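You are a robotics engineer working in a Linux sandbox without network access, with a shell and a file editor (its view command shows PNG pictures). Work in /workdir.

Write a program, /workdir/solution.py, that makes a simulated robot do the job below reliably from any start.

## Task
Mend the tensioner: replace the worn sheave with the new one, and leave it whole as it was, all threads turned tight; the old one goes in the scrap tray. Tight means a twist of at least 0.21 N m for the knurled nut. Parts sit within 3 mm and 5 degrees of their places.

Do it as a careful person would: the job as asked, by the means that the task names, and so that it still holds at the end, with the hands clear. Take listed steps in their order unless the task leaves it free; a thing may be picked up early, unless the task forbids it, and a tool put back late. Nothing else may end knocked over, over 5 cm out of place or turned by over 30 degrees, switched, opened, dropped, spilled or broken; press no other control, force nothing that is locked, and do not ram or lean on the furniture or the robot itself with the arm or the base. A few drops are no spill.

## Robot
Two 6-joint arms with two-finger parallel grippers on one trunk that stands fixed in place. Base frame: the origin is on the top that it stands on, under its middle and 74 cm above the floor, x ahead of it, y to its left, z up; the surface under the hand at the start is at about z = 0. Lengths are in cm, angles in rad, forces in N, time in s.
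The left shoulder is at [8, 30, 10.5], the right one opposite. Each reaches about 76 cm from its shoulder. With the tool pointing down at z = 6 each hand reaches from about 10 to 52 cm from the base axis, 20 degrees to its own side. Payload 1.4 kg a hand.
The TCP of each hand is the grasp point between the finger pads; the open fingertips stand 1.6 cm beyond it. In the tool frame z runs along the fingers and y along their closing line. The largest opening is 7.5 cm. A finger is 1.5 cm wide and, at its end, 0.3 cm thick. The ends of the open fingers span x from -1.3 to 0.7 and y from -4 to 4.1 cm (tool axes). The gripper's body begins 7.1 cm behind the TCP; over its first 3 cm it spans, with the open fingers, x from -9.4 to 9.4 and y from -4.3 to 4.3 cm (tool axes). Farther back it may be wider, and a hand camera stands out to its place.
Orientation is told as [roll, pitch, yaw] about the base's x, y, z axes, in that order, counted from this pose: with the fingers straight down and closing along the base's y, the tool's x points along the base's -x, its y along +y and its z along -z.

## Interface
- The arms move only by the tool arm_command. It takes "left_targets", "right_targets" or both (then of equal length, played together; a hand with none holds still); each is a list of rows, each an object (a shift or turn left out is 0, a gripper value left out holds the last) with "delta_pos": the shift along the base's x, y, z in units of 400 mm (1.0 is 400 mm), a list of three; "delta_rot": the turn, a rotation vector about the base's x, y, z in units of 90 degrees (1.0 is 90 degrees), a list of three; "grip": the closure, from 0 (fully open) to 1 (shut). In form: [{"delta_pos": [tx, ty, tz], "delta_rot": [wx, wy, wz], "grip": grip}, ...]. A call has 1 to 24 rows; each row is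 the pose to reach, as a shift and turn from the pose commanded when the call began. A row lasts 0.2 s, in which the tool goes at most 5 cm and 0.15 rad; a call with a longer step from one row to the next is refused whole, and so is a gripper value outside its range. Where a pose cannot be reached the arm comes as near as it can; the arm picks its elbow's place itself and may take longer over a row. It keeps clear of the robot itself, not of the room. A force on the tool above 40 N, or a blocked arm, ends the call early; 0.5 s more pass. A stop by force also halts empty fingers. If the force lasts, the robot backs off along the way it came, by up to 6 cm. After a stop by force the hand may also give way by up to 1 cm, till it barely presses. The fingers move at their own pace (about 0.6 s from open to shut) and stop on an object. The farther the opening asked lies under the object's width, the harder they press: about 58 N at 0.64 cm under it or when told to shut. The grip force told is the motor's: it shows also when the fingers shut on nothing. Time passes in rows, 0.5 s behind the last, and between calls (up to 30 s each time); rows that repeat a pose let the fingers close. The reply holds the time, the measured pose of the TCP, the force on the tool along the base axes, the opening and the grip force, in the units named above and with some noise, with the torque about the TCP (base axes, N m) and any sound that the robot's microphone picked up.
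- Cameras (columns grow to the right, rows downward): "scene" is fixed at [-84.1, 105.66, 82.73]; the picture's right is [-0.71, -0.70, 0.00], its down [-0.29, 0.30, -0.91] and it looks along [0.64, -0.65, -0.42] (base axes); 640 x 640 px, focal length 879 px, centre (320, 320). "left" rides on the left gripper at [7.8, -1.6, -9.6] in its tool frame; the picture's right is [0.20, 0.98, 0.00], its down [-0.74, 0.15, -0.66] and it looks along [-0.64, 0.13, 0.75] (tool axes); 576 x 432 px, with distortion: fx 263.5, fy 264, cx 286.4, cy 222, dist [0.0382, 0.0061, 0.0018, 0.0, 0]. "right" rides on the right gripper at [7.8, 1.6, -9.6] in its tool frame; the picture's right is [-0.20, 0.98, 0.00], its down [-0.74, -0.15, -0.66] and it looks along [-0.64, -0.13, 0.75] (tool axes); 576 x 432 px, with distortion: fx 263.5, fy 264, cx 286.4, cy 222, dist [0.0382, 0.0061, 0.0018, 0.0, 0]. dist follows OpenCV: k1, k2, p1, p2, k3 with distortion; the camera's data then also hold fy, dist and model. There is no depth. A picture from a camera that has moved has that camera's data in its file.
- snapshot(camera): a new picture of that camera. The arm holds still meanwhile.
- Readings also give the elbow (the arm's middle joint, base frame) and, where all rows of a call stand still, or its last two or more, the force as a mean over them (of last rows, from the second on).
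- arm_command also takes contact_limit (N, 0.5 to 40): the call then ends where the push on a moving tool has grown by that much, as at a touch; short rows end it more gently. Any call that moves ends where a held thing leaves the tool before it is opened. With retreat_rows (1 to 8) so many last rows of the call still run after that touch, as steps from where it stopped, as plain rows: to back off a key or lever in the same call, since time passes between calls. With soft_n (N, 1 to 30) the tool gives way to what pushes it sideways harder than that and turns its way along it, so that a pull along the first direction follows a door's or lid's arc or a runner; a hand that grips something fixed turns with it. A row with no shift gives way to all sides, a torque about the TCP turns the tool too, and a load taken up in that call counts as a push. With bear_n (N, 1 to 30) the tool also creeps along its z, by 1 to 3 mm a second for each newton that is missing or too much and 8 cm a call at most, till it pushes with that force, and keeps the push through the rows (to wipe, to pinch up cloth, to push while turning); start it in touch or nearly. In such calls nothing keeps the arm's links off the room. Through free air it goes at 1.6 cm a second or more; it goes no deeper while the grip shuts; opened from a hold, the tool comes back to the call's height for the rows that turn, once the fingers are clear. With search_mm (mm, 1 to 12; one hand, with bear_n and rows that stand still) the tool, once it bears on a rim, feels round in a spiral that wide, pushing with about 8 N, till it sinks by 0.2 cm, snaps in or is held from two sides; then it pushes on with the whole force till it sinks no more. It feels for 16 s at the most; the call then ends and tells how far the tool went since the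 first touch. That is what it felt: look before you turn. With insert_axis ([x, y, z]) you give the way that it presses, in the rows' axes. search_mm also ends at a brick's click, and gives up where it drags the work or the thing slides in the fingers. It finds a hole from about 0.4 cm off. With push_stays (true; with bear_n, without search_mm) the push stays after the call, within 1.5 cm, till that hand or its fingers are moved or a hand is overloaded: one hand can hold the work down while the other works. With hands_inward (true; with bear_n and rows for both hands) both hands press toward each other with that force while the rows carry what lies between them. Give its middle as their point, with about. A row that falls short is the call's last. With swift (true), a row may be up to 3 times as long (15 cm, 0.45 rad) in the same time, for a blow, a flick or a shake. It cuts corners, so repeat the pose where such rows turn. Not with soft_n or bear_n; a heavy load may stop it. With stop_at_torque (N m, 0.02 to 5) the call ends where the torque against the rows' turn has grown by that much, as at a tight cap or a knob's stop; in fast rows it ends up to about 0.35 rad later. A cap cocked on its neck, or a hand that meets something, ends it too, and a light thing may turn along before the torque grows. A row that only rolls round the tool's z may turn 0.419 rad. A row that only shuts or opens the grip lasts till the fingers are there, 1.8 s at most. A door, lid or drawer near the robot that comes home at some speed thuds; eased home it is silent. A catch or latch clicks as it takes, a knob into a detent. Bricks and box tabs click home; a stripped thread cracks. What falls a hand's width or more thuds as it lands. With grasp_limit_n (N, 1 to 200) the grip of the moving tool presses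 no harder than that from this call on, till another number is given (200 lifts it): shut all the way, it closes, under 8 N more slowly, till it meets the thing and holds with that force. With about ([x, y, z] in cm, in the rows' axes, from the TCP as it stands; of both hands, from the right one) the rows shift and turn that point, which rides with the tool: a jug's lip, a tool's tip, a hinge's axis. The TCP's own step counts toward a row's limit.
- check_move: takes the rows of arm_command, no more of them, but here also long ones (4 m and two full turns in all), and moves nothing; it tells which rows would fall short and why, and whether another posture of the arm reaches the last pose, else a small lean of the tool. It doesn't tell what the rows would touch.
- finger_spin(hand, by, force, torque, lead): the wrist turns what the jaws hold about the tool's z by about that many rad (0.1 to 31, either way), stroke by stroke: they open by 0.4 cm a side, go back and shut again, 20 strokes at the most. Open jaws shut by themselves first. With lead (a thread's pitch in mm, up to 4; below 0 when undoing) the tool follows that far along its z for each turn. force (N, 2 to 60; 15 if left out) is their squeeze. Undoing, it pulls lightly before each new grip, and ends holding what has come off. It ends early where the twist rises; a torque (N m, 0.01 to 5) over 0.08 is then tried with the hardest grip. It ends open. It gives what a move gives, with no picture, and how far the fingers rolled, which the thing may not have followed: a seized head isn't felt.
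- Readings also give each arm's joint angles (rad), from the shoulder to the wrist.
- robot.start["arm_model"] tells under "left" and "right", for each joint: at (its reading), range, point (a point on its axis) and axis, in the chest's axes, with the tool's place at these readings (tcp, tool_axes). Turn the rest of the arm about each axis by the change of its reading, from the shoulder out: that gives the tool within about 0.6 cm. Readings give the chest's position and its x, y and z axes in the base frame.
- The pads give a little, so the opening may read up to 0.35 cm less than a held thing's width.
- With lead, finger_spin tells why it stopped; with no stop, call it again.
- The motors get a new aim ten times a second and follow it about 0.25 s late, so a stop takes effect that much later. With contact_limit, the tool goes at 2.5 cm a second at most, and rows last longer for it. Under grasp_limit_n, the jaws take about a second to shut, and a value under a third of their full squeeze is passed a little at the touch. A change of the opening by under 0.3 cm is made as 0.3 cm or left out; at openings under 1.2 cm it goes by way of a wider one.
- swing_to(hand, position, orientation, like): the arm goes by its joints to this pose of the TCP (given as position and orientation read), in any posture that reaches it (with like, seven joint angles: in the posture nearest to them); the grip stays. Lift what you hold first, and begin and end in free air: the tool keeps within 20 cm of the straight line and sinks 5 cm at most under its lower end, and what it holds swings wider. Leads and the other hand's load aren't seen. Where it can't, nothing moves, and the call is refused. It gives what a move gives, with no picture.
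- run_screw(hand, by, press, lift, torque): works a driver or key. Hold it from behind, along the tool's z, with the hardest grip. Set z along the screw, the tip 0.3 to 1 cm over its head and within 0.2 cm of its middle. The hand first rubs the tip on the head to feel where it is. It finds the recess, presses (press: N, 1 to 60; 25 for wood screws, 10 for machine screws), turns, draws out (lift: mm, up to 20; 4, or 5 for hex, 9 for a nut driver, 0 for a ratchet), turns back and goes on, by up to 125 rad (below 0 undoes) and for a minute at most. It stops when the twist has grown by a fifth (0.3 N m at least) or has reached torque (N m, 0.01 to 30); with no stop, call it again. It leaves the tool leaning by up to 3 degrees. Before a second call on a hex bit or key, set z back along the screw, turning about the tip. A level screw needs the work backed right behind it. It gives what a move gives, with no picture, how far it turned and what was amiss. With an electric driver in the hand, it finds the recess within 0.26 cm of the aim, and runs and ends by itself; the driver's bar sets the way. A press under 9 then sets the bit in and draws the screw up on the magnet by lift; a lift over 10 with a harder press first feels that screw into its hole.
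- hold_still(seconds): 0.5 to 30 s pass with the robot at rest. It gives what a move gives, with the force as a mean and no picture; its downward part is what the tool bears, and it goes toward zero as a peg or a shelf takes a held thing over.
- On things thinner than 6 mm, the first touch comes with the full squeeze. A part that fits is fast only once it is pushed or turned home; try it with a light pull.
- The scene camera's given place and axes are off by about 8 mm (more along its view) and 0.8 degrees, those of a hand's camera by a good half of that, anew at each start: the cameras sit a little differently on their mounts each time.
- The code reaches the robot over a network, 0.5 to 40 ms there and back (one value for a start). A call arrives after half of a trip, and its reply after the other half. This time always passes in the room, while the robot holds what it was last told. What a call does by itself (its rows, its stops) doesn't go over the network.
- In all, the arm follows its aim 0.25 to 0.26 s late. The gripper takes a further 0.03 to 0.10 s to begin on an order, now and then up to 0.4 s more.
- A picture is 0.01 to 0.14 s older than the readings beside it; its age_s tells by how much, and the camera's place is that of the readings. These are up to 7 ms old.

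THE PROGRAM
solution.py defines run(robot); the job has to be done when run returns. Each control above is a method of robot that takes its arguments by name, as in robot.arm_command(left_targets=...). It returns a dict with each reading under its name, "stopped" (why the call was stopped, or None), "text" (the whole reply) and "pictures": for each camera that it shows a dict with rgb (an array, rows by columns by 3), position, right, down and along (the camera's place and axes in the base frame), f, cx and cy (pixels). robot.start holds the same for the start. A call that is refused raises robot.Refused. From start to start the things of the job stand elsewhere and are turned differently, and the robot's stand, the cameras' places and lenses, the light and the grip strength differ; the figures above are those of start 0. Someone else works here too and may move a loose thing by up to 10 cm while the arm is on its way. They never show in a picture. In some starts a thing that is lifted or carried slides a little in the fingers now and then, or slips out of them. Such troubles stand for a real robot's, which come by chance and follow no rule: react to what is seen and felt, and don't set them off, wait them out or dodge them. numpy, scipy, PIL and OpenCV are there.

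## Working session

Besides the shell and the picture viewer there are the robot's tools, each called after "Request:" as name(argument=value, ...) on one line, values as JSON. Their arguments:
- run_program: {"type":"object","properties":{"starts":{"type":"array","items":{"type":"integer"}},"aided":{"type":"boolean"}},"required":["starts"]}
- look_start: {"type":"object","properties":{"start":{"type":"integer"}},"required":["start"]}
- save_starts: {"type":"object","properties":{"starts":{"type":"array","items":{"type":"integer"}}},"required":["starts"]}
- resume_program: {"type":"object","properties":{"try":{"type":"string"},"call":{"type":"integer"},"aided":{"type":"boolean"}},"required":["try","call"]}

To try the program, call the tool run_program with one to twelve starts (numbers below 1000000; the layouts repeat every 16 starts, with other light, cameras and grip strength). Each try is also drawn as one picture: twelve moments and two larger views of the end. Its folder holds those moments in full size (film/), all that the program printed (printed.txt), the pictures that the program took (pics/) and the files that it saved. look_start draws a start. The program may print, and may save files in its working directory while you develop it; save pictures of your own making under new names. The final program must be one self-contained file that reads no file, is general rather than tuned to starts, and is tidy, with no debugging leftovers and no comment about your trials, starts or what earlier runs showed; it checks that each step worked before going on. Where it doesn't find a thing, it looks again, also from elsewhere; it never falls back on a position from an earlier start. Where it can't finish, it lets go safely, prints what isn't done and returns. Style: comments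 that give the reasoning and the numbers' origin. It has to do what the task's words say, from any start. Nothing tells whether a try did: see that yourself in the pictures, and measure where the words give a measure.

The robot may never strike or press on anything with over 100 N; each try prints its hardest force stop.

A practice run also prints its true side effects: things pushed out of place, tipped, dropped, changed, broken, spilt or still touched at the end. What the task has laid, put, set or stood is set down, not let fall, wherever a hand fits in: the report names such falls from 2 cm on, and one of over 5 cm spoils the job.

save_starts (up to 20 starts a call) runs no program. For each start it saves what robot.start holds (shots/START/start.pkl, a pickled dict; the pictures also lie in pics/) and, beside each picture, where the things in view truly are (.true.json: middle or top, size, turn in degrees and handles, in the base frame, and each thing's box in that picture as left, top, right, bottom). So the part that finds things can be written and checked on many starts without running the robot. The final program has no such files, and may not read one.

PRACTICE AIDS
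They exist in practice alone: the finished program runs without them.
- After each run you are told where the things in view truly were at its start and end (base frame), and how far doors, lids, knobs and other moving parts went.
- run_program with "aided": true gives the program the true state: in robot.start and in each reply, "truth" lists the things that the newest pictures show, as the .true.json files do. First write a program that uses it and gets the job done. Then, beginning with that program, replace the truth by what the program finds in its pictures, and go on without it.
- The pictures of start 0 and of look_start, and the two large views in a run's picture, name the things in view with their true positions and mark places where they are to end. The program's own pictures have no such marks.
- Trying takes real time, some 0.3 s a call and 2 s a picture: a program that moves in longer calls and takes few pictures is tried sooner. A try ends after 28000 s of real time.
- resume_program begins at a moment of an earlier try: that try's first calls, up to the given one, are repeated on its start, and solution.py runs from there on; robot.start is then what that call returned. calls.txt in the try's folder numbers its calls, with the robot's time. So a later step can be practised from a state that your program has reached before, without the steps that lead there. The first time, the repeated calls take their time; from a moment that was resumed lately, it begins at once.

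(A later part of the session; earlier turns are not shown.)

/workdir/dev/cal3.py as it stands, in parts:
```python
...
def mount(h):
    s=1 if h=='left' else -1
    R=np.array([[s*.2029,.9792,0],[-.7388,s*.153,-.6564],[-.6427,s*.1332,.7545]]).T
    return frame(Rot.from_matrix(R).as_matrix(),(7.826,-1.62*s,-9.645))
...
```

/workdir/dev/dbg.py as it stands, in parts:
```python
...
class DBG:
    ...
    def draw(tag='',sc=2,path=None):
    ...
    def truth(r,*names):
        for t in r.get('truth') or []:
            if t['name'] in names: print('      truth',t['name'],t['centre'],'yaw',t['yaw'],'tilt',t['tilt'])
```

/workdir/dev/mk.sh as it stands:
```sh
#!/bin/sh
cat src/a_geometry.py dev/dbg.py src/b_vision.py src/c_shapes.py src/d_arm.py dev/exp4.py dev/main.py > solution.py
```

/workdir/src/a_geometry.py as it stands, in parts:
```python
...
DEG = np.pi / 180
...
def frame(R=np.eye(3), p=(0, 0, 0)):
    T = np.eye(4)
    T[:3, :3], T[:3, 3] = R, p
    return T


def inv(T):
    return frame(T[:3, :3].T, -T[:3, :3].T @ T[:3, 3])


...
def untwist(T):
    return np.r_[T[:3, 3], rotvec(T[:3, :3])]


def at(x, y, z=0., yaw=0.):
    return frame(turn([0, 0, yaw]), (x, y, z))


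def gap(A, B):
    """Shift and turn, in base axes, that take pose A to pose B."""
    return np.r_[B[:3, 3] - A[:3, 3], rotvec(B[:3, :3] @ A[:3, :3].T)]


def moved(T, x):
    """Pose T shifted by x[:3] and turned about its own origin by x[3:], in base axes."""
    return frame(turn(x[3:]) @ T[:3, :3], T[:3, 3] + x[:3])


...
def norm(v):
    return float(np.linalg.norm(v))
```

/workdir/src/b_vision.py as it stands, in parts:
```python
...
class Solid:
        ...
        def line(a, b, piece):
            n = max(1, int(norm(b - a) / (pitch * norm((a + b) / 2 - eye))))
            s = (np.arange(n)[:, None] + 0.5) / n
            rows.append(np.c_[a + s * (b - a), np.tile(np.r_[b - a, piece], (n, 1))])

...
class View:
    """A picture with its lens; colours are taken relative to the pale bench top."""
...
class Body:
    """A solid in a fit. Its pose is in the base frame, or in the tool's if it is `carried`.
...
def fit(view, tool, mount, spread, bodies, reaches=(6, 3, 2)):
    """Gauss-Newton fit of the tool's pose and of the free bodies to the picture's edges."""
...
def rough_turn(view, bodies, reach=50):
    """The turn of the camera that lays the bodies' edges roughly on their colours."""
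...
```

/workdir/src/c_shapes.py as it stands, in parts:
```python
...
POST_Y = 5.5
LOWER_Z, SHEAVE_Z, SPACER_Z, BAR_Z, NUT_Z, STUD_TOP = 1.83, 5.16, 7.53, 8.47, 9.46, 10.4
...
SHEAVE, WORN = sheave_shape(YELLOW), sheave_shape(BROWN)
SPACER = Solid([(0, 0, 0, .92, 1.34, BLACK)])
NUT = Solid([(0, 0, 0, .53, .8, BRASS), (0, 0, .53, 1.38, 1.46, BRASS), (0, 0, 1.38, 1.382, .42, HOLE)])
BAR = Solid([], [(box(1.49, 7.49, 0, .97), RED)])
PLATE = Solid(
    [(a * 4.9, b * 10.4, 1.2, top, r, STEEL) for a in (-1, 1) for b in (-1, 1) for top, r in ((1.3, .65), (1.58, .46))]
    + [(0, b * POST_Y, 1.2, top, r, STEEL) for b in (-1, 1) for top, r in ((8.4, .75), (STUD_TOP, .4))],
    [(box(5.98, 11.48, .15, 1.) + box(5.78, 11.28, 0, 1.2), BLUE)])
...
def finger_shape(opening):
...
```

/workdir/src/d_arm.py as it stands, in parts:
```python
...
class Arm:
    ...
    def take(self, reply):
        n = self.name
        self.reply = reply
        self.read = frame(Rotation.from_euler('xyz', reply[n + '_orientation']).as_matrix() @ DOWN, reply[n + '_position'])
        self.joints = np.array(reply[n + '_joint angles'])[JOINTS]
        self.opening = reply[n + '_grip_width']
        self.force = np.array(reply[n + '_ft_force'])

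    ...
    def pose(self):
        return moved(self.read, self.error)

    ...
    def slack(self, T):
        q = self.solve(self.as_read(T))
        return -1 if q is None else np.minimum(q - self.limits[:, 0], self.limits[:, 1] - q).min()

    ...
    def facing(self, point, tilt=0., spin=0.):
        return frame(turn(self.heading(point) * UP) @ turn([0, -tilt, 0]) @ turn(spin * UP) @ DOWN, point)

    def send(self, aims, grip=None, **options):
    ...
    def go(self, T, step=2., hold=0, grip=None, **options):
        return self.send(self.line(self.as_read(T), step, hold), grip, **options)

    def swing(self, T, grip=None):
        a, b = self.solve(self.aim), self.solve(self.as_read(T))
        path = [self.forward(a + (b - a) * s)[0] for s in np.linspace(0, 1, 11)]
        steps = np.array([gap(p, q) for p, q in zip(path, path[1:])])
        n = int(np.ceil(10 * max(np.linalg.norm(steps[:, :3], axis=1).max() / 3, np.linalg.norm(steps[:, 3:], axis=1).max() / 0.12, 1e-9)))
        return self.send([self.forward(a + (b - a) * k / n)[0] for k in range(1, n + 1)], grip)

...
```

```bash
cd /workdir; cat > dev/exp4.py <<'EOF'
class Thing:
    def __init__(s,name,solid,pose): s.name,s.solid,s.pose=name,solid,pose
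SOL=dict(SHEAVE=SHEAVE,WORN=WORN,SPACER=SPACER,NUT=NUT,BAR=BAR,PLATE=PLATE)
class X:
    def __init__(s,robot,ck=None):
        s.robot=robot
        if ck:
            d=pickle.load(open('/workdir/runs/'+ck,'rb')); s.W=d['W']; s.misc=d['misc']
            s.things={n:Thing(n,SOL[k],p) for n,(k,p) in d['things'].items()}
            s.arms={}
            for h,v in d['arms'].items():
                a=Arm.__new__(Arm); a.__dict__.update(v); a.robot=robot; a.held=s.things.get(a.held); s.arms[h]=a
            return
        s.misc={}
        s.arms={h:Arm(robot,h) for h in('left','right')}
        b=[t for t in robot.start['truth'] if t['name']=='tie bar'][0]['centre']
        W=s.W=at(b[0],b[1]); s.things={'plate':Thing('plate',PLATE,W),'bar':Thing('bar',BAR,W@at(0,0,BAR_Z))}
        for k,side in(('L',1),('R',-1)):
            for n,so,z in(('low',SHEAVE,LOWER_Z),('mid',SPACER,LOWER_Z+2.39),('up',SHEAVE if side>0 else WORN,SHEAVE_Z),('spacer',SPACER,SPACER_Z),('nut',NUT,NUT_Z)):
                s.things[n+k]=Thing(n+k,so,W@at(0,side*POST_Y,z))
        for h,a in s.arms.items():
            v=View(robot.start['pictures'][h]); tips,rest=finger_shape(a.opening)
            bs=[Body(tips,np.eye(4)),Body(rest,np.eye(4),used=False)]
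            a.mount,sd=fit(v,a.told_mount,np.eye(4),np.array([.25,.25,.5,.003,.003,.003]),bs,(20,12,6,3,2))
            print(h,'mount',untwist(inv(a.told_mount)@a.mount),bs[0].matched,bs[0].expected,sd)
    def look(s,a,rough=False,tag='',free={},quiet=False):
        r=s.robot.snapshot(camera=a.name); s.snap=r; v=s.view=View(r['pictures'][a.name])
        a.read=v.pose@inv(a.told_mount)
        tips,rest=finger_shape(a.opening)
        names=list(s.things)
        bs=[Body(t.solid,t.pose,carried=t is a.held,spread=free.get(n)) for n,t in s.things.items()]+[Body(tips,np.eye(4),True,used=False),Body(rest,np.eye(4),True,used=False)]
        T=a.pose
        if rough:
            R=rough_turn(v,([(b.solid,inv(a.mount)@(b.pose if b.carried else inv(T)@b.pose)) for b in bs],[i for i,n in enumerate(names) if s.things[n] is not a.held]))
            T=T@a.mount@frame(R)@inv(a.mount)
        T,sd=fit(v,T,a.mount,np.array([1,1,1,.05,.05,.05]),bs,(10,6,4,2,2) if rough else (8,4,2,2) if free else (6,3,2))
        for n,b in zip(names,bs): s.things[n].pose=b.pose
        a.error=gap(a.read,T); DBG.draw(tag)
        print('  look',DBG.n-1,f'[{s.robot._n}]',tag,'pos',T[:3,3].round(3),'tilt',np.degrees(T[:2,2]),'err',a.error[:3].round(3),np.degrees(a.error[3:]),'sd',sd[:3].round(3),sum(b.matched for b in bs),sum(b.expected for b in bs),{n:(int(b.matched),int(b.expected)) for n,b in zip(names,bs) if n in free})
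        return T
    def settle(s,a,T,tol=.1,n=5,free={}):
        for k in range(n):
            x=gap(a.pose,T)
            if norm(x[:3])<tol and norm(x[3:])<.015: return
            a.send(a.line(moved(a.aim,x),1.,1)); s.look(a,free=free)
def checkpoint(x,name):
    d=dict(W=x.W,misc=x.misc,things={n:([k for k,v in SOL.items() if v is t.solid][0],t.pose) for n,t in x.things.items()},
      arms={h:{**{k:v for k,v in a.__dict__.items() if k not in('robot','reply')},'held':a.held.name if a.held else None} for h,a in x.arms.items()})
    pickle.dump(d,open(f'ck_{name}.pkl','wb'))
    print('CHECKPOINT',name,'call',x.robot._n-1)
EOF
cat > dev/main.py <<'EOF'
def run(robot):
    x=X(robot); a=x.arms['right']
    n=x.things['nutR'].pose[:3,3].copy()
    a.swing(a.facing([28,-25,16],10*DEG))
    a.swing(a.facing(n+[0,0,6.5],12*DEG),grip=1-4.2/7.5); x.look(a,True)
    T=a.facing(n+[0,0,4.0])
    a.go(T); x.look(a)
    x.settle(a,T)
    T=a.facing(n+[0,0,1.95]); x.settle(a,T)
    checkpoint(x,'atnut')
    for k in range(4):
        r=robot.finger_spin(hand='right',by=-6,force=30,lead=-1.25); a.take(r); a.aim=a.read
        print(r['text']); x.look(a,free={'nutR':np.array([.01,.01,.3,1e-4,1e-4,1e-4])}); print(x.things['nutR'].pose[:3,3]); DBG.truth(x.snap,'knurled nut')
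        checkpoint(x,f'spin{k}')
EOF
sh dev/mk.sh
```

```text
(no output)
```

Request:
run_program(starts=[0], aided=true)

```text
start 0: the program ran to its end; ended at 57 s after 27 calls; force stops 0; side effects: none; picture: runs/009_start0/film.png
truly, at the start (base frame, cm): sheave middle [25.5, 10.5, 3.0], turned -90.0 degrees; sheave middle [25.5, -0.5, 3.0], turned -90.0 degrees; sheave middle [25.5, 10.5, 6.3], turned -90.0 degrees; shaft spacer middle [25.5, 10.5, 8.0], turned -90.0 degrees; sheave middle [23.2, 32.9, 1.2], turned 83.0 degrees; shaft spacer middle [25.5, -0.5, 8.0], turned -90.0 degrees; tie bar middle [25.5, 5.0, 9.0], turned -90.0 degrees; knurled nut middle [25.5, 10.5, 10.2], turned -90.0 degrees; knurled nut middle [25.5, -0.5, 10.2], turned -90.0 degrees; worn sheave middle [25.5, -0.5, 6.3], turned -90.0 degrees; scrap top [21.2, -21.8, 0.4], turned -73.0 degrees; scrap tray middle [21.2, -21.8, 1.6], turned -73.0 degrees; repair clipboard middle [58.0, -43.0, 0.6], turned -99.0 degrees; tensioner leaflet middle [53.3, 1.0, 13.3], turned -78.0 degrees
truly, at the end (base frame, cm): sheave middle [25.5, 10.5, 3.0], turned -90.0 degrees; sheave middle [25.5, -0.5, 3.0], turned -90.0 degrees; sheave middle [25.5, 10.5, 6.3], turned -90.0 degrees; shaft spacer middle [25.5, 10.5, 8.0], turned -90.0 degrees; sheave middle [23.2, 32.9, 1.2], turned 83.0 degrees; shaft spacer middle [25.5, -0.5, 8.0], turned -90.0 degrees; tie bar middle [25.5, 5.0, 9.0], turned -90.0 degrees; knurled nut middle [25.5, 10.5, 10.2], turned -90.0 degrees; knurled nut middle [25.5, -0.5, 10.2], turned -79.0 degrees; worn sheave middle [25.5, -0.5, 6.3], turned -90.0 degrees; scrap top [21.2, -21.8, 0.4], turned -73.0 degrees; scrap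 tray middle [21.2, -21.8, 1.6], turned -73.0 degrees; tensioner leaflet middle [53.3, 1.0, 13.3], turned -78.0 degrees
: (31, 49)}
[25.5  -0.5   9.41]
      truth knurled nut [25.5, 10.5, 10.2] yaw -90.0 tilt 0
      truth knurled nut [25.5, -0.5, 10.2] yaw -79.0 tilt 0
CHECKPOINT spin1 call 23
t: 54.8
left_position: [39.63, 29.6, 11.4]
left_orientation: [-0.005, 0.025, 0.0]
left_ft_force: [-0.2, -0.9, 0.0]
left_mean force: [0.09, 0.02, -0.06]
left_ft_torque: [-0.03, -0.04, -0.01]
left_grip_width: 7.49
left_finger_force: 0.0
left_joint angles: [0.009, 0.447, 0.0, 1.325, 1.395, 1.566, 0.009]
left_elbow: [19.42, 29.9, 34.29]
right_position: [25.87, -1.59, 14.14]
right_orientation: [0.021, 0.026, 2.223]
right_ft_force: [0.4, 1.2, -0.3]
right_mean force: [0.64, 0.76, 0.36]
right_ft_torque: [-0.02, -0.01, 0.01]
right_grip_width: 0.0
right_finger_force: 33.6
right_joint angles: [1.084, 0.387, 0.0, 1.302, 1.484, 1.587, -1.138]
right_elbow: [11.59, -19.39, 34.9]
chest position: [0.01, -0.02, 10.51]
chest axes: [[1.0, 0.0, 0.0], [0.0, 1.0, 0.0], [0.0, 0.0, 1.0]]
fingers rolled: 0.0
strokes: 0
stopped: the jaws are shut, and hold nothing
  look 11 [26]  pos [25.5  -0.44 13.79] tilt [-0.31  0.11] err [-0.36  1.05 -0.37] [1.89 0.19 4.03] sd [0.01 0.01 0.01] 375 416 {'nutR': (35, 47)}
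[25.5  -0.49  9.4 ]
      truth knurled nut [25.5, 10.5, 10.2] yaw -90.0 tilt 0
      truth knurled nut [25.5, -0.5, 10.2] yaw -79.0 tilt 0
CHECKPOINT spin2 call 25
t: 56.9
left_position: [39.63, 29.6, 11.4]
left_orientation: [-0.005, 0.025, 0.0]
left_ft_force: [0.9, -0.3, -0.1]
left_mean force: [-0.15, 0.07, -0.08]
left_ft_torque: [0.01, -0.04, 0.02]
left_grip_width: 7.49
left_finger_force: 0.0
left_joint angles: [0.009, 0.447, 0.0, 1.325, 1.395, 1.566, 0.009]
left_elbow: [19.42, 29.9, 34.29]
right_position: [25.87, -1.59, 14.14]
right_orientation: [0.021, 0.026, 2.223]
right_ft_force: [0.9, 0.2, 1.2]
right_mean force: [0.58, 0.76, 0.31]
right_ft_torque: [-0.03, -0.03, -0.01]
right_grip_width: 0.0
right_finger_force: 33.5
right_joint angles: [1.084, 0.387, 0.0, 1.302, 1.484, 1.587, -1.138]
right_elbow: [11.59, -19.39, 34.9]
chest position: [0.01, -0.02, 10.51]
chest axes: [[1.0, 0.0, 0.0], [0.0, 1.0, 0.0], [0.0, 0.0, 1.0]]
fingers rolled: 0.0
strokes: 0
stopped: the jaws are shut, and hold nothing
  look 12 [28]  pos [25.5  -0.44 13.79] tilt [-0.32  0.11] err [-0.35  1.05 -0.37] [1.9  0.2  4.04] sd [0.01 0.01 0.01] 374 416 {'nutR': (33, 47)}
[25.5  -0.49  9.4 ]
      truth knurled nut [25.5, 10.5, 10.2] yaw -90.0 tilt 0
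      truth knurled nut [25.5, -0.5, 10.2] yaw -79.0 tilt 0
CHECKPOINT spin3 call 27
```

```bash
cd /workdir; grep -v '^left_\|^chest\|elbow' runs/009_start0/printed.txt | head -70; cat runs/009_start0/calls.txt | cut -c1-200 | tail -12; ls runs/009_start0 runs/009_start0/fit
```

```text
left mount [ 0.15  0.34  0.22  0.   -0.    0.  ] 101 103 [0.04 0.03 0.02 0.   0.   0.  ]
right mount [-0.08 -0.04 -0.1   0.    0.    0.  ] 98 100 [0.04 0.03 0.02 0.   0.   0.  ]
   [2] t=1.6 r pos [ 28.13 -24.97  16.05] lag [0.13 0.03 0.05] [ 0.2  0.3 -0. ] F [6.2 0.3 5.3] w 7.49 0.1   
   [3] t=4.2 r pos [25.56 -0.76 15.94] lag [ 0.06 -0.26 -0.02] [-0.1  0.2 -0.3] F [-4.4 -5.8 -3.7] w 4.2 0.1   
  look 0 [4]  pos [25.3  -0.07 15.88] tilt [ 6.92 11.61] err [-0.3   0.62 -0.1 ] [ 1.22 -1.27  4.18] sd [0.01 0.01 0.01] 368 383 {}
   [5] t=5.7 r pos [25.56 -0.57 13.53] lag [ 0.06 -0.07  0.07] [ 0.2 -0.6  0.1] F [4.1 5.8 1.3] w 4.2 0.0   
  look 1 [6]  pos [25.5  -0.4  13.34] tilt [-0.25  1.18] err [-0.4   0.73 -0.32] [ 2.03 -0.43  4.34] sd [0.01 0.01 0.01] 381 403 {}
   [7] t=6.7 r pos [25.39 -0.52 13.34] lag [-0.02 -0.03 -0.03] [ 0.9 -0.5  0.2] F [-0.8 -1.9  0.3] w 4.2 0.0   
  look 2 [8]  pos [25.49 -0.5  13.34] tilt [-0.16  0.86] err [-0.3   0.73 -0.35] [ 2.15 -0.39  4.12] sd [0.01 0.01 0.01] 382 415 {}
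   [9] t=7.5 r pos [25.48 -0.51 13.31] lag [-0.03 -0.01 -0.15] [ 1.8 -0.3  0.1] F [-0.5 -1.4 -1. ] w 4.2 0.0   ['right hand out of reach, approached as far as the arm can: row 1 (row 1: joint 4 at its end (1 is at the shoulder); short by 0.3 cm and 0.017 rad)']
  look 3 [10]  pos [25.49 -0.49 13.34] tilt [-0.15  0.84] err [-0.31  0.73 -0.34] [ 2.13 -0.41  4.11] sd [0.01 0.01 0.01] 386 415 {}
   [11] t=8.5 r pos [25.44 -0.63 13.15] lag [-0.05 -0.11 -0.29] [-0.2  0.3 -0.1] F [-0.7 -2.  -0.4] w 4.2 0.0   
  look 4 [12]  pos [25.55 -0.62 13.14] tilt [-0.29 -0.16] err [-0.24  0.7  -0.38] [ 2.13 -0.32  3.96] sd [0.01 0.01 0.01] 380 410 {}
   [13] t=9.4 r pos [25.5  -0.65 13.1 ] lag [-0.01 -0.22 -0.62] [-0.4  0.6 -0.4] F [-1.1 -3.1 -1.1] w 4.2 0.1   ['right hand out of reach, approached as far as the arm can: row 1 (row 1: joint 4 at its end (1 is at the shoulder); short by 0.5 cm and 0.0 rad)']
  look 5 [14]  pos [25.55 -0.61 13.14] tilt [-0.3  -0.16] err [-0.24  0.7  -0.37] [ 2.13 -0.31  3.95] sd [0.01 0.01 0.01] 380 410 {}
   [15] t=10.4 r pos [25.44 -0.56 13.12] lag [-0.02 -0.02 -0.3 ] [-0.2 -0.1 -0.2] F [ 1.3  0.  -0.5] w 4.2 0.0   
  look 6 [16]  pos [25.47 -0.55 13.14] tilt [-0.03 -0.24] err [-0.24  0.68 -0.39] [ 2.04 -0.26  3.95] sd [0.01 0.01 0.01] 394 419 {}
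   [17] t=11.7 r pos [25.48 -0.59 11.46] lag [-0.01 -0.08 -0.21] [-0.6  0.3 -0.1] F [1.2 2.3 1. ] w 4.2 0.2   
  look 7 [18]  pos [25.51 -0.56 11.51] tilt [-0.3  -0.56] err [-0.26  0.66 -0.37] [ 2.   -0.22  3.99] sd [0.01 0.01 0.01] 393 432 {}
   [19] t=12.7 r pos [25.48 -0.51 11.42] lag [ 0.02 -0.04 -0.17] [-0.8  0.3 -0.1] F [1.9 1.9 1.3] w 4.2 0.0   
  look 8 [20]  pos [25.52 -0.49 11.46] tilt [-0.01 -0.21] err [-0.24  0.64 -0.35] [ 1.95 -0.27  3.97] sd [0.01 0.01 0.01] 407 435 {}
CHECKPOINT atnut call 19
t: 47.7
right_position: [25.94, -1.64, 14.06]
right_orientation: [0.028, 0.028, 2.216]
right_ft_force: [-0.2, -0.2, -1.6]
right_ft_torque: [-0.02, -0.04, 0.01]
right_grip_width: 7.49
right_finger_force: 0.0
right_joint angles: [1.08, 0.394, 0.0, 1.295, 1.491, 1.585, -1.136]
stopped: the force on the tool changed by as much as was asked; the commanded pose is now the measured one
fingers rolled: -0.332
strokes: 1
  look 9 [22]  pos [25.59 -0.5  13.71] tilt [-0.47 -0.19] err [-0.33  1.05 -0.39] [1.92 0.11 3.99] sd [0.01 0.01 0.01] 409 429 {'nutR': (45, 53)}
[25.5  -0.5   9.41]
      truth knurled nut [25.5, 10.5, 10.2] yaw -90.0 tilt 0
      truth knurled nut [25.5, -0.5, 10.2] yaw -79.0 tilt 0
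CHECKPOINT spin0 call 21
t: 52.6
right_position: [25.87, -1.59, 14.14]
right_orientation: [0.021, 0.026, 2.223]
right_ft_force: [0.3, 1.2, 0.6]
right_mean force: [1.02, 1.45, 0.44]
right_ft_torque: [-0.01, -0.01, 0.03]
right_grip_width: 0.0
right_finger_force: 33.6
right_joint angles: [1.084, 0.387, 0.0, 1.302, 1.484, 1.587, -1.138]
fingers rolled: 0.0
strokes: 0
stopped: the jaws are shut, and hold nothing
  look 10 [24]  pos [25.5  -0.44 13.79] tilt [-0.31  0.1 ] err [-0.35  1.05 -0.37] [1.89 0.19 4.04] sd [0.01 0.01 0.01] 370 418 {'nutR': (31, 49)}
[25.5  -0.5   9.41]
      truth knurled nut [25.5, 10.5, 10.2] yaw -90.0 tilt 0
      truth knurled nut [25.5, -0.5, 10.2] yaw -79.0 tilt 0
CHECKPOINT spin1 call 23
t: 54.8
right_position: [25.87, -1.59, 14.14]
right_orientation: [0.021, 0.026, 2.223]
right_ft_force: [0.4, 1.2, -0.3]
right_mean force: [0.64, 0.76, 0.36]
right_ft_torque: [-0.02, -0.01, 0.01]
right_grip_width: 0.0
right_finger_force: 33.6
right_joint angles: [1.084, 0.387, 0.0, 1.302, 1.484, 1.587, -1.138]
fingers rolled: 0.0
strokes: 0
stopped: the jaws are shut, and hold nothing
  look 11 [26]  pos [25.5  -0.44 13.79] tilt [-0.31  0.11] err [-0.36  1.05 -0.37] [1.89 0.19 4.03] sd [0.01 0.01 0.01] 375 416 {'nutR': (35, 47)}
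[25.5  -0.49  9.4 ]
      truth knurled nut [25.5, 10.5, 10.2] yaw -90.0 tilt 0
16 11.7 s arm_command
17 11.7 s snapshot
18 12.7 s arm_command
19 12.8 s snapshot
20 47.7 s finger_spin
21 47.8 s snapshot
22 52.6 s finger_spin
23 52.6 s snapshot
24 54.8 s finger_spin
25 54.8 s snapshot
26 56.9 s finger_spin
27 56.9 s snapshot
runs/009_start0:
calls.txt
ck_atnut.pkl
ck_spin0.pkl
ck_spin1.pkl
ck_spin2.pkl
ck_spin3.pkl
film
film.png
fit
pics
printed.txt
solution.py

runs/009_start0/fit:
000_.jpg
001_.jpg
002_.jpg
003_.jpg
004_.jpg
005_.jpg
006_.jpg
007_.jpg
008_.jpg
009_.jpg
010_.jpg
011_.jpg
012_.jpg
```

View /workdir/runs/009_start0/film.png

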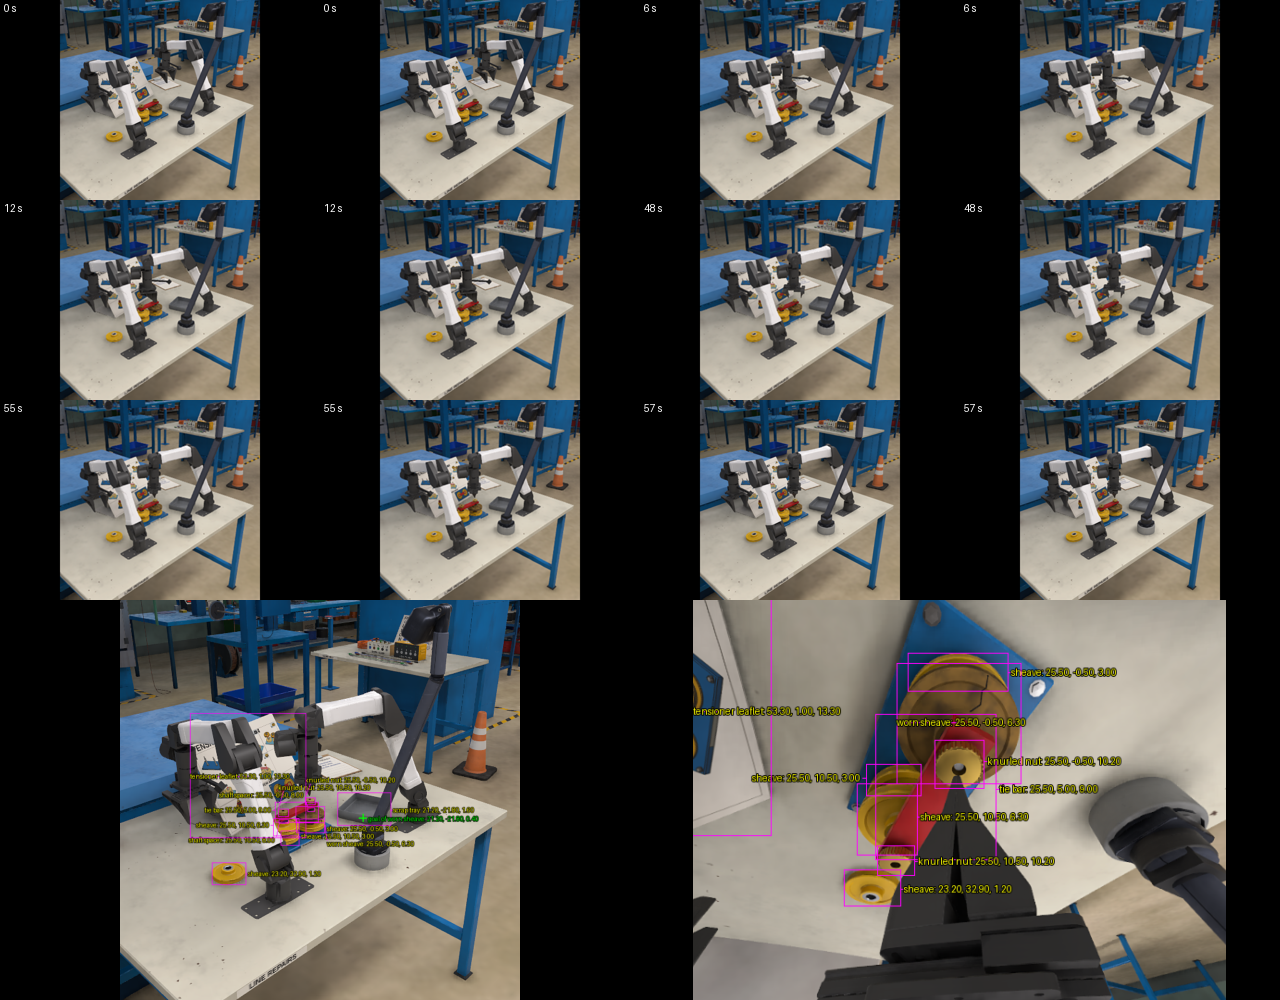

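```bash
cd /workdir; cat > dev/main.py <<'EOF'
def run(robot):
    x=X(robot); log=[]; rng=np.random.default_rng(1)
    for h in('right','left'):
        a=x.arms[h]; home=a.aim.copy()
        n=x.things['nutR' if h=='right' else 'nutL'].pose[:3,3].copy()
        a.swing(a.facing([28,25*a.side,16],10*DEG))
        a.swing(a.facing(n+[0,0,6.5],12*DEG)); x.look(a,True)
        def rec(T,tag):
            if a.slack(T)<.03: print('skip',tag); return
            a.go(T,hold=1); x.look(a,True,tag=tag); log.append(dict(h=h,tag=tag,read=a.read.copy(),true=a.pose.copy(),q=a.joints.copy(),aim=a.aim.copy(),arm={k:v for k,v in a.__dict__.items() if k not in('robot','reply')}))
        for s in [0,30,60,90,60,30,0,-30,-60,-90,-60,-30,0]:
            rec(a.facing(n+[0,0,3.7],0,s*DEG),f'spin{s}')
        for k in range(24):
            p=n+[rng.uniform(-8,3),rng.uniform(-8,8),rng.uniform(5,9)]
            rec(a.facing(p,rng.uniform(5,25)*DEG,rng.uniform(-60,60)*DEG),'rand')
        a.go(a.facing(n+[0,0,6.5],12*DEG))
        a.swing(a.facing([28,30*a.side,16],10*DEG))
    pickle.dump(log,open('log.pkl','wb'))
EOF
sh dev/mk.sh
```

```text
(no output)
```

Request:
run_program(starts=[0,4,3], aided=true)

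```text
start 0: the program ran to its end; ended at 198 s after 148 calls; force stops 0; side effects: none; picture: runs/010_start0/film.png
truly, at the start (base frame, cm): sheave middle [25.5, 10.5, 3.0], turned -90.0 degrees; sheave middle [25.5, -0.5, 3.0], turned -90.0 degrees; sheave middle [25.5, 10.5, 6.3], turned -90.0 degrees; shaft spacer middle [25.5, 10.5, 8.0], turned -90.0 degrees; sheave middle [23.2, 32.9, 1.2], turned 83.0 degrees; shaft spacer middle [25.5, -0.5, 8.0], turned -90.0 degrees; tie bar middle [25.5, 5.0, 9.0], turned -90.0 degrees; knurled nut middle [25.5, 10.5, 10.2], turned -90.0 degrees; knurled nut middle [25.5, -0.5, 10.2], turned -90.0 degrees; worn sheave middle [25.5, -0.5, 6.3], turned -90.0 degrees; scrap top [21.2, -21.8, 0.4], turned -73.0 degrees; scrap tray middle [21.2, -21.8, 1.6], turned -73.0 degrees; repair clipboard middle [58.0, -43.0, 0.6], turned -99.0 degrees; tensioner leaflet middle [53.3, 1.0, 13.3], turned -78.0 degrees
truly, at the end (base frame, cm): sheave middle [25.5, 10.5, 3.0], turned -90.0 degrees; sheave middle [25.5, -0.5, 3.0], turned -90.0 degrees; sheave middle [25.5, 10.5, 6.3], turned -90.0 degrees; sheave middle [23.2, 32.9, 1.2], turned 83.0 degrees; shaft spacer middle [25.5, -0.5, 8.0], turned -90.0 degrees; tie bar middle [25.5, 5.0, 9.0], turned -90.0 degrees; knurled nut middle [25.5, 10.5, 10.2], turned -90.0 degrees; knurled nut middle [25.5, -0.5, 10.2], turned -90.0 degrees; worn sheave middle [25.5, -0.5, 6.3], turned -90.0 degrees; scrap top [21.2, -21.8, 0.4], turned -73.0 degrees; scrap tray middle [21.2, -21.8, 1.6], turned -73.0 degrees; repair clipboard middle [58.0, -43.0, 0.6], turned -99.0 degrees; tensioner leaflet middle [53.3, 1.0, 13.3], turned -78.0 degrees
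1] lag [0.17 0.19 0.05] [ 0.  -0.5  0.1] F [-4.   4.9 -3.6] w 7.49 0.1   
  look 62 [131] rand pos [22.51  8.53 16.13] tilt [ 4.95 -6.27] err [-0.34 -0.71 -0.01] [-1.39 -2.13 -0.5 ] sd [0.01 0.01 0.01] 355 391 {}
   [132] t=170.0 l pos [23.62  8.54 17.54] lag [-0.06 -0.17 -0.08] [ 0.3  0.4 -0.5] F [ 0.9 -0.5  1.8] w 7.49 0.1   
  look 63 [133] rand pos [23.51  8.66 17.73] tilt [ 10.34 -12.2 ] err [-0.43 -0.59  0.19] [-0.82 -2.24 -0.61] sd [0.02 0.02 0.01] 334 375 {}
   [134] t=173.5 l pos [25.58 12.23 15.57] lag [ 0.02  0.1  -0.04] [0.  0.3 0.3] F [ 0.3 -1.   0.2] w 7.49 0.0   
  look 64 [135] rand pos [25.68 12.31 15.62] tilt [ 14.41 -13.64] err [-0.24 -0.53  0.25] [-1.05 -2.03 -0.33] sd [0.01 0.01 0.02] 325 345 {}
   [136] t=175.7 l pos [18.59 17.76 16.8 ] lag [ 0.27 -0.15  0.18] [-0.  -0.5 -0.6] F [ 0.6 -0.4  0.6] w 7.49 0.0   
  look 65 [137] rand pos [18.47 17.79 16.83] tilt [ 14.72 -14.14] err [-0.3  -0.49  0.26] [-0.97 -2.17 -0.59] sd [0.04 0.03 0.03] 265 314 {}
   [138] t=178.6 l pos [24.24  3.29 15.09] lag [ 0.02  0.25 -0.12] [0.4 0.2 0.2] F [-0.9  2.2 -2.2] w 7.49 0.1   
  look 66 [139] rand pos [24.2   3.2  14.91] tilt [  9.85 -14.57] err [-0.3  -0.59  0.09] [-0.9  -1.94 -0.34] sd [0.01 0.01 0.01] 345 386 {}
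   [140] t=181.3 l pos [19.18 17.44 15.21] lag [-0.07 -0.29  0.14] [-0.5  0.2  0. ] F [ 1.4 -1.2  1.3] w 7.49 0.1   
  look 67 [141] rand pos [19.09 17.36 15.33] tilt [ 10.47 -11.11] err [-0.31 -0.68  0.22] [-1.27 -1.71 -0.58] sd [0.03 0.03 0.02] 329 362 {}
   [142] t=183.8 l pos [25.39  7.05 15.03] lag [0.   0.12 0.04] [-0.2 -0.2  0.3] F [-1.3  1.2 -0.7] w 7.49 0.0   
  look 68 [143] rand pos [25.33  7.07 14.77] tilt [ 4.35 -4.74] err [-0.27 -0.66 -0.02] [-1.34 -2.09 -0.31] sd [0.01 0.01 0.01] 351 391 {}
   [144] t=188.0 l pos [19.6  11.08 16.34] lag [-0.01 -0.01  0.07] [ 0.2  0.1 -0.5] F [ 1.2 -0.9  2.3] w 7.49 0.1   
  look 69 [145] rand pos [19.45 11.29 16.61] tilt [ 13.48 -18.55] err [-0.37 -0.48  0.23] [-0.84 -2.2  -0.52] sd [0.03 0.02 0.01] 368 430 {}
   [146] t=192.7 l pos [26.13 13.2  17.81] lag [-0.13 -0.04 -0.03] [-0.3  0.4  0.3] F [ 1.3 -1.1  1.8] w 7.49 0.1   
  look 70 [147] rand pos [26.06 13.12 17.85] tilt [ 17.32 -15.02] err [-0.36 -0.59  0.31] [-1.19 -2.06 -0.22] sd [0.02 0.02 0.02] 322 340 {}
   [148] t=195.5 l pos [25.49 10.57 15.92] lag [-0.01  0.07 -0.04] [ 0.2 -0.6 -0.3] F [-0.2  0.9 -1. ] w 7.49 0.0   
   [149] t=197.7 l pos [28.31 29.87 16.02] lag [ 0.31 -0.13  0.02] [-0.1 -0.5 -0.3] F [ 0.4 -1.7  1.1] w 7.49 0.0

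start 4: the program ran to its end; ended at 204 s after 158 calls; force stops 0; side effects: none; picture: runs/010_start4/film.png
truly, at the start (base frame, cm): sheave middle [25.5, 0.5, 3.0], turned -90.0 degrees; sheave middle [25.5, -10.5, 3.0], turned -90.0 degrees; sheave middle [25.5, 0.5, 6.3], turned -90.0 degrees; shaft spacer middle [25.5, 0.5, 8.0], turned -90.0 degrees; sheave middle [9.0, 14.1, 1.2], turned -131.0 degrees; tie bar middle [25.5, -5.0, 9.0], turned -90.0 degrees; knurled nut middle [25.5, 0.5, 10.2], turned -90.0 degrees; knurled nut middle [25.5, -10.5, 10.2], turned -90.0 degrees; worn sheave middle [25.5, -10.5, 6.3], turned -90.0 degrees; scrap top [25.1, -28.5, 0.4], turned -88.0 degrees; scrap tray middle [25.1, -28.5, 1.6], turned -88.0 degrees; tensioner leaflet middle [49.1, 8.7, 13.3], turned -86.0 degrees; repair clipboard middle [58.0, -53.0, 0.6], turned -99.0 degrees; sheave grease tin middle [63.0, 40.0, 3.8], turned -131.0 degrees
truly, at the end (base frame, cm): sheave middle [25.5, 0.5, 3.0], turned -90.0 degrees; sheave middle [25.5, -10.5, 3.0], turned -90.0 degrees; sheave middle [25.5, 0.5, 6.3], turned -90.0 degrees; shaft spacer middle [25.5, 0.5, 8.0], turned -90.0 degrees; sheave middle [9.0, 14.1, 1.2], turned -131.0 degrees; shaft spacer middle [25.5, -10.5, 8.0], turned -90.0 degrees; tie bar middle [25.5, -5.0, 9.0], turned -90.0 degrees; knurled nut middle [25.5, 0.5, 10.2], turned -90.0 degrees; knurled nut middle [25.5, -10.5, 10.2], turned -90.0 degrees; worn sheave middle [25.5, -10.5, 6.3], turned -90.0 degrees; scrap top [25.1, -28.5, 0.4], turned -88.0 degrees; scrap tray middle [25.1, -28.5, 1.6], turned -88.0 degrees; tensioner leaflet middle [49.1, 8.7, 13.3], turned -86.0 degrees; sheave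 grease tin middle [63.0, 40.0, 3.8], turned -131.0 degrees; repair clipboard middle [58.0, -53.0, 0.6], turned -99.0 degrees
8] lag [0.23 0.2  0.32] [-0.2 -0.4  0.2] F [-2.2  5.  -2.6] w 7.49 0.0   
  look 67 [141] rand pos [22.69 -1.34 16.89] tilt [ 4.51 -6.82] err [ 1.    1.15 -0.61] [ 4.01 -0.68 -0.26] sd [0.01 0.01 0.02] 352 387 {}
   [142] t=175.3 l pos [23.56 -1.39 17.55] lag [-0.12 -0.09 -0.08] [ 0.3  0.1 -0.6] F [ 4.8 -6.8  3.6] w 7.49 0.0   
  look 68 [143] rand pos [23.2  -1.51 17.14] tilt [  7.4  -14.31] err [ 0.65  1.03 -1.04] [ 4.19 -0.06 -0.27] sd [0.02 0.02 0.01] 391 445 {}
   [144] t=178.7 l pos [25.46  2.09 15.34] lag [-0.1  -0.04 -0.27] [0.4 0.1 0.2] F [ 1.1 -1.6  1.7] w 7.49 0.0   
  look 69 [145] rand pos [25.58  2.21 15.49] tilt [ 11.46 -16.24] err [ 0.84  1.18 -0.9 ] [3.99 0.04 0.05] sd [0.01 0.01 0.01] 361 384 {}
   [146] t=180.8 l pos [18.25  7.65 16.64] lag [-0.07 -0.25  0.02] [ 0.1 -0.2 -0.1] F [ 1.  -1.  -0.3] w 7.49 0.0   
  look 70 [147] rand pos [18.27  7.68 16.64] tilt [ 10.2  -17.45] err [ 0.89  1.22 -0.94] [ 4.04 -0.33  0.05] sd [0.04 0.03 0.03] 288 338 {}
   [148] t=183.6 l pos [24.22 -6.97 15.25] lag [-0.01 -0.01  0.04] [-0.4 -0.4  0.1] F [-4.6  9.7 -6.5] w 7.49 0.0   
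  look 71 [149] rand pos [24.24 -6.98 15.19] tilt [  8.32 -16.49] err [ 0.96  1.22 -0.99] [ 4.25 -0.4  -0.19] sd [0.01 0.01 0.01] 337 380 {}
   [150] t=186.4 l pos [19.15  7.5  14.97] lag [-0.09 -0.23 -0.11] [-0.1  0.1  0.4] F [ 0.6 -2.3  0.7] w 7.49 0.0   
  look 72 [151] rand pos [19.18  7.47 15.2 ] tilt [  7.79 -13.06] err [ 1.08  1.21 -0.74] [ 4.12 -0.51 -0.04] sd [0.02 0.03 0.03] 305 327 {}
   [152] t=188.8 l pos [25.5  -3.22 15.01] lag [ 0.11 -0.14  0.02] [-0.6 -0.6 -0.3] F [-2.2  4.6 -3.2] w 7.49 0.1   
  look 73 [153] rand pos [25.24 -3.37 15.14] tilt [ 3.15 -5.68] err [ 0.92  1.09 -0.57] [ 4.   -0.39 -0.4 ] sd [0.01 0.01 0.01] 376 405 {}
   [154] t=193.0 l pos [19.53  1.01 16.11] lag [-0.08 -0.08 -0.16] [ 0.3  0.2 -0.3] F [ 1.1 -1.6  1.4] w 7.49 0.1   
  look 74 [155] rand pos [19.37  1.04 15.45] tilt [  9.69 -20.74] err [ 0.75  1.11 -1.24] [ 4.16 -0.21  0.06] sd [0.03 0.02 0.01] 386 431 {}
   [156] t=197.6 l pos [26.24  3.12 17.83] lag [-0.02 -0.13 -0.01] [0.  0.6 0.3] F [ 1.5 -1.9  1.5] w 7.49 0.0   
  look 75 [157] rand pos [26.2   3.09 18.09] tilt [ 13.09 -18.39] err [ 0.81  1.07 -0.93] [ 3.96  0.11 -0.04] sd [0.02 0.01 0.02] 355 376 {}
   [158] t=200.5 l pos [25.38  0.47 15.94] lag [-0.12 -0.03 -0.02] [-0.2 -0.5 -0.2] F [-0.6  1.4  0.7] w 7.49 0.0   
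   [159] t=203.6 l pos [28.26 29.95 16.11] lag [ 0.26 -0.05  0.11] [ 0.1 -0.1 -0.4] F [ 3.  -1.3  2.3] w 7.49 0.0

start 3: the program ran to its end; ended at 167 s after 124 calls; force stops 0; side effects: none; picture: runs/010_start3/film.png
truly, at the start (base frame, cm): sheave middle [25.5, -4.5, 3.0], turned -90.0 degrees; sheave middle [25.5, -15.5, 3.0], turned -90.0 degrees; sheave middle [25.5, -4.5, 6.3], turned -90.0 degrees; sheave middle [14.2, 18.3, 1.2], turned -4.0 degrees; tie bar middle [25.5, -10.0, 9.0], turned -90.0 degrees; knurled nut middle [25.5, -4.5, 10.2], turned -90.0 degrees; knurled nut middle [25.5, -15.5, 10.2], turned -90.0 degrees; worn sheave middle [25.5, -15.5, 6.3], turned -90.0 degrees; scrap top [37.9, -32.0, 0.4], turned -93.0 degrees; scrap tray middle [37.9, -32.0, 1.6], turned -93.0 degrees; sheave grease tin middle [63.0, 35.0, 3.8], turned -131.0 degrees; tensioner leaflet middle [59.6, -7.3, 13.3], turned -90.0 degrees; repair clipboard middle [58.0, -58.0, 0.6], turned -99.0 degrees
truly, at the end (base frame, cm): sheave middle [25.5, -4.5, 3.0], turned -90.0 degrees; sheave middle [25.5, -15.5, 3.0], turned -90.0 degrees; sheave middle [25.5, -4.5, 6.3], turned -90.0 degrees; sheave middle [14.2, 18.3, 1.2], turned -4.0 degrees; shaft spacer middle [25.5, -15.5, 8.0], turned -90.0 degrees; tie bar middle [25.5, -10.0, 9.0], turned -90.0 degrees; knurled nut middle [25.5, -4.5, 10.2], turned -90.0 degrees; knurled nut middle [25.5, -15.5, 10.2], turned -90.0 degrees; worn sheave middle [25.5, -15.5, 6.3], turned -90.0 degrees; scrap top [37.9, -32.0, 0.4], turned -93.0 degrees; scrap tray middle [37.9, -32.0, 1.6], turned -93.0 degrees; tensioner leaflet middle [59.6, -7.3, 13.3], turned -90.0 degrees;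 repair clipboard middle [58.0, -58.0, 0.6], turned -99.0 degrees
 0.3 -0.5 -0.5] F [ 2.7 -5.1  3.6] w 7.5 0.0   
  look 50 [107] rand pos [21.12  3.55 15.18] tilt [ 11.05 -18.07] err [-0.18 -0.38 -0.07] [ 0.6  -2.69 -0.51] sd [0.03 0.02 0.02] 283 324 {}
   [108] t=136.5 l pos [26.32 -2.42 15.86] lag [-0.05 -0.01 -0.05] [-0.2 -0.2 -0.1] F [-0.7  1.8 -1.3] w 7.5 0.1   
  look 51 [109] rand pos [26.32 -2.5  15.95] tilt [ 10.62 -17.16] err [-0.28 -0.45  0.07] [ 0.26 -2.48 -0.25] sd [0.01 0.01 0.01] 399 416 {}
skip rand
   [110] t=140.9 l pos [23.68 -6.31 17.36] lag [-0.   -0.01 -0.26] [ 0.3 -0.3 -0.7] F [ 1.8 -1.8  1.1] w 7.5 0.1   
  look 52 [111] rand pos [23.71 -6.33 16.97] tilt [  7.66 -14.37] err [-0.27 -0.46 -0.27] [ 0.79 -2.74 -0.57] sd [0.02 0.02 0.01] 384 423 {}
   [112] t=144.3 l pos [25.59 -2.78 15.36] lag [ 0.04  0.09 -0.25] [0.4 0.2 0.1] F [ 4.9 -9.9  5.4] w 7.5 0.1   
  look 53 [113] rand pos [25.73 -2.76 15.53] tilt [ 10.38 -17.09] err [-0.22 -0.47 -0.07] [ 0.54 -2.7  -0.15] sd [0.01 0.01 0.01] 365 383 {}
   [114] t=146.3 l pos [18.55  3.01 16.52] lag [ 0.23  0.11 -0.1 ] [ 0.3 -0.4 -0.1] F [ 0.2  1.3 -1.3] w 7.5 0.1   
  look 54 [115] rand pos [18.75  3.08 16.45] tilt [  8.7  -18.14] err [-0.06 -0.41 -0.08] [ 0.35 -2.74 -0.25] sd [0.03 0.03 0.03] 294 337 {}
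   [116] t=149.1 l pos [ 24.21 -11.99  15.31] lag [-0.02 -0.03  0.11] [-0.2 -0.5 -0.5] F [-2.2  4.8 -2.4] w 7.5 0.1   
  look 55 [117] rand pos [ 24.15 -12.08  15.09] tilt [  7.58 -16.52] err [-0.19 -0.52 -0.24] [ 0.69 -2.65 -0.19] sd [0.01 0.01 0.01] 336 372 {}
   [118] t=151.9 l pos [19.27  2.76 14.8 ] lag [ 0.02  0.03 -0.28] [-0.   0.1  0.1] F [ 1.3 -2.4  1.9] w 7.5 0.0   
  look 56 [119] rand pos [19.37  2.8  14.96] tilt [  6.44 -14.04] err [-0.2  -0.47 -0.02] [ 0.05 -2.56 -0.36] sd [0.02 0.03 0.03] 291 313 {}
skip rand
   [120] t=156.3 l pos [19.42 -3.96 16.04] lag [-0.19 -0.05 -0.22] [ 0.3  0.2 -0.7] F [ 0.8 -0.2  1. ] w 7.5 0.2   
  look 57 [121] rand pos [19.38 -3.87 15.78] tilt [  8.37 -21.  ] err [-0.25 -0.37 -0.24] [ 0.63 -2.69 -0.45] sd [0.03 0.02 0.01] 373 416 {}
   [122] t=160.9 l pos [26.16 -1.82 17.56] lag [-0.1  -0.07 -0.28] [ 0.1  0.1 -0.3] F [ 0.3 -0.1 -1.4] w 7.5 0.0   
  look 58 [123] rand pos [26.24 -1.89 17.83] tilt [ 12.13 -19.68] err [-0.27 -0.45  0.07] [ 0.23 -2.38 -0.12] sd [0.02 0.01 0.02] 375 385 {}
   [124] t=163.8 l pos [25.52 -4.46 15.94] lag [ 0.02  0.04 -0.02] [-0.  -0.6 -0.4] F [ 1.5 -1.2  0.9] w 7.5 0.0   
   [125] t=167.3 l pos [28.17 30.01 15.83] lag [ 0.17  0.01 -0.17] [-0.   0.  -0.2] F [ 0.2 -2.4 -0.6] w 7.5 0.0
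```

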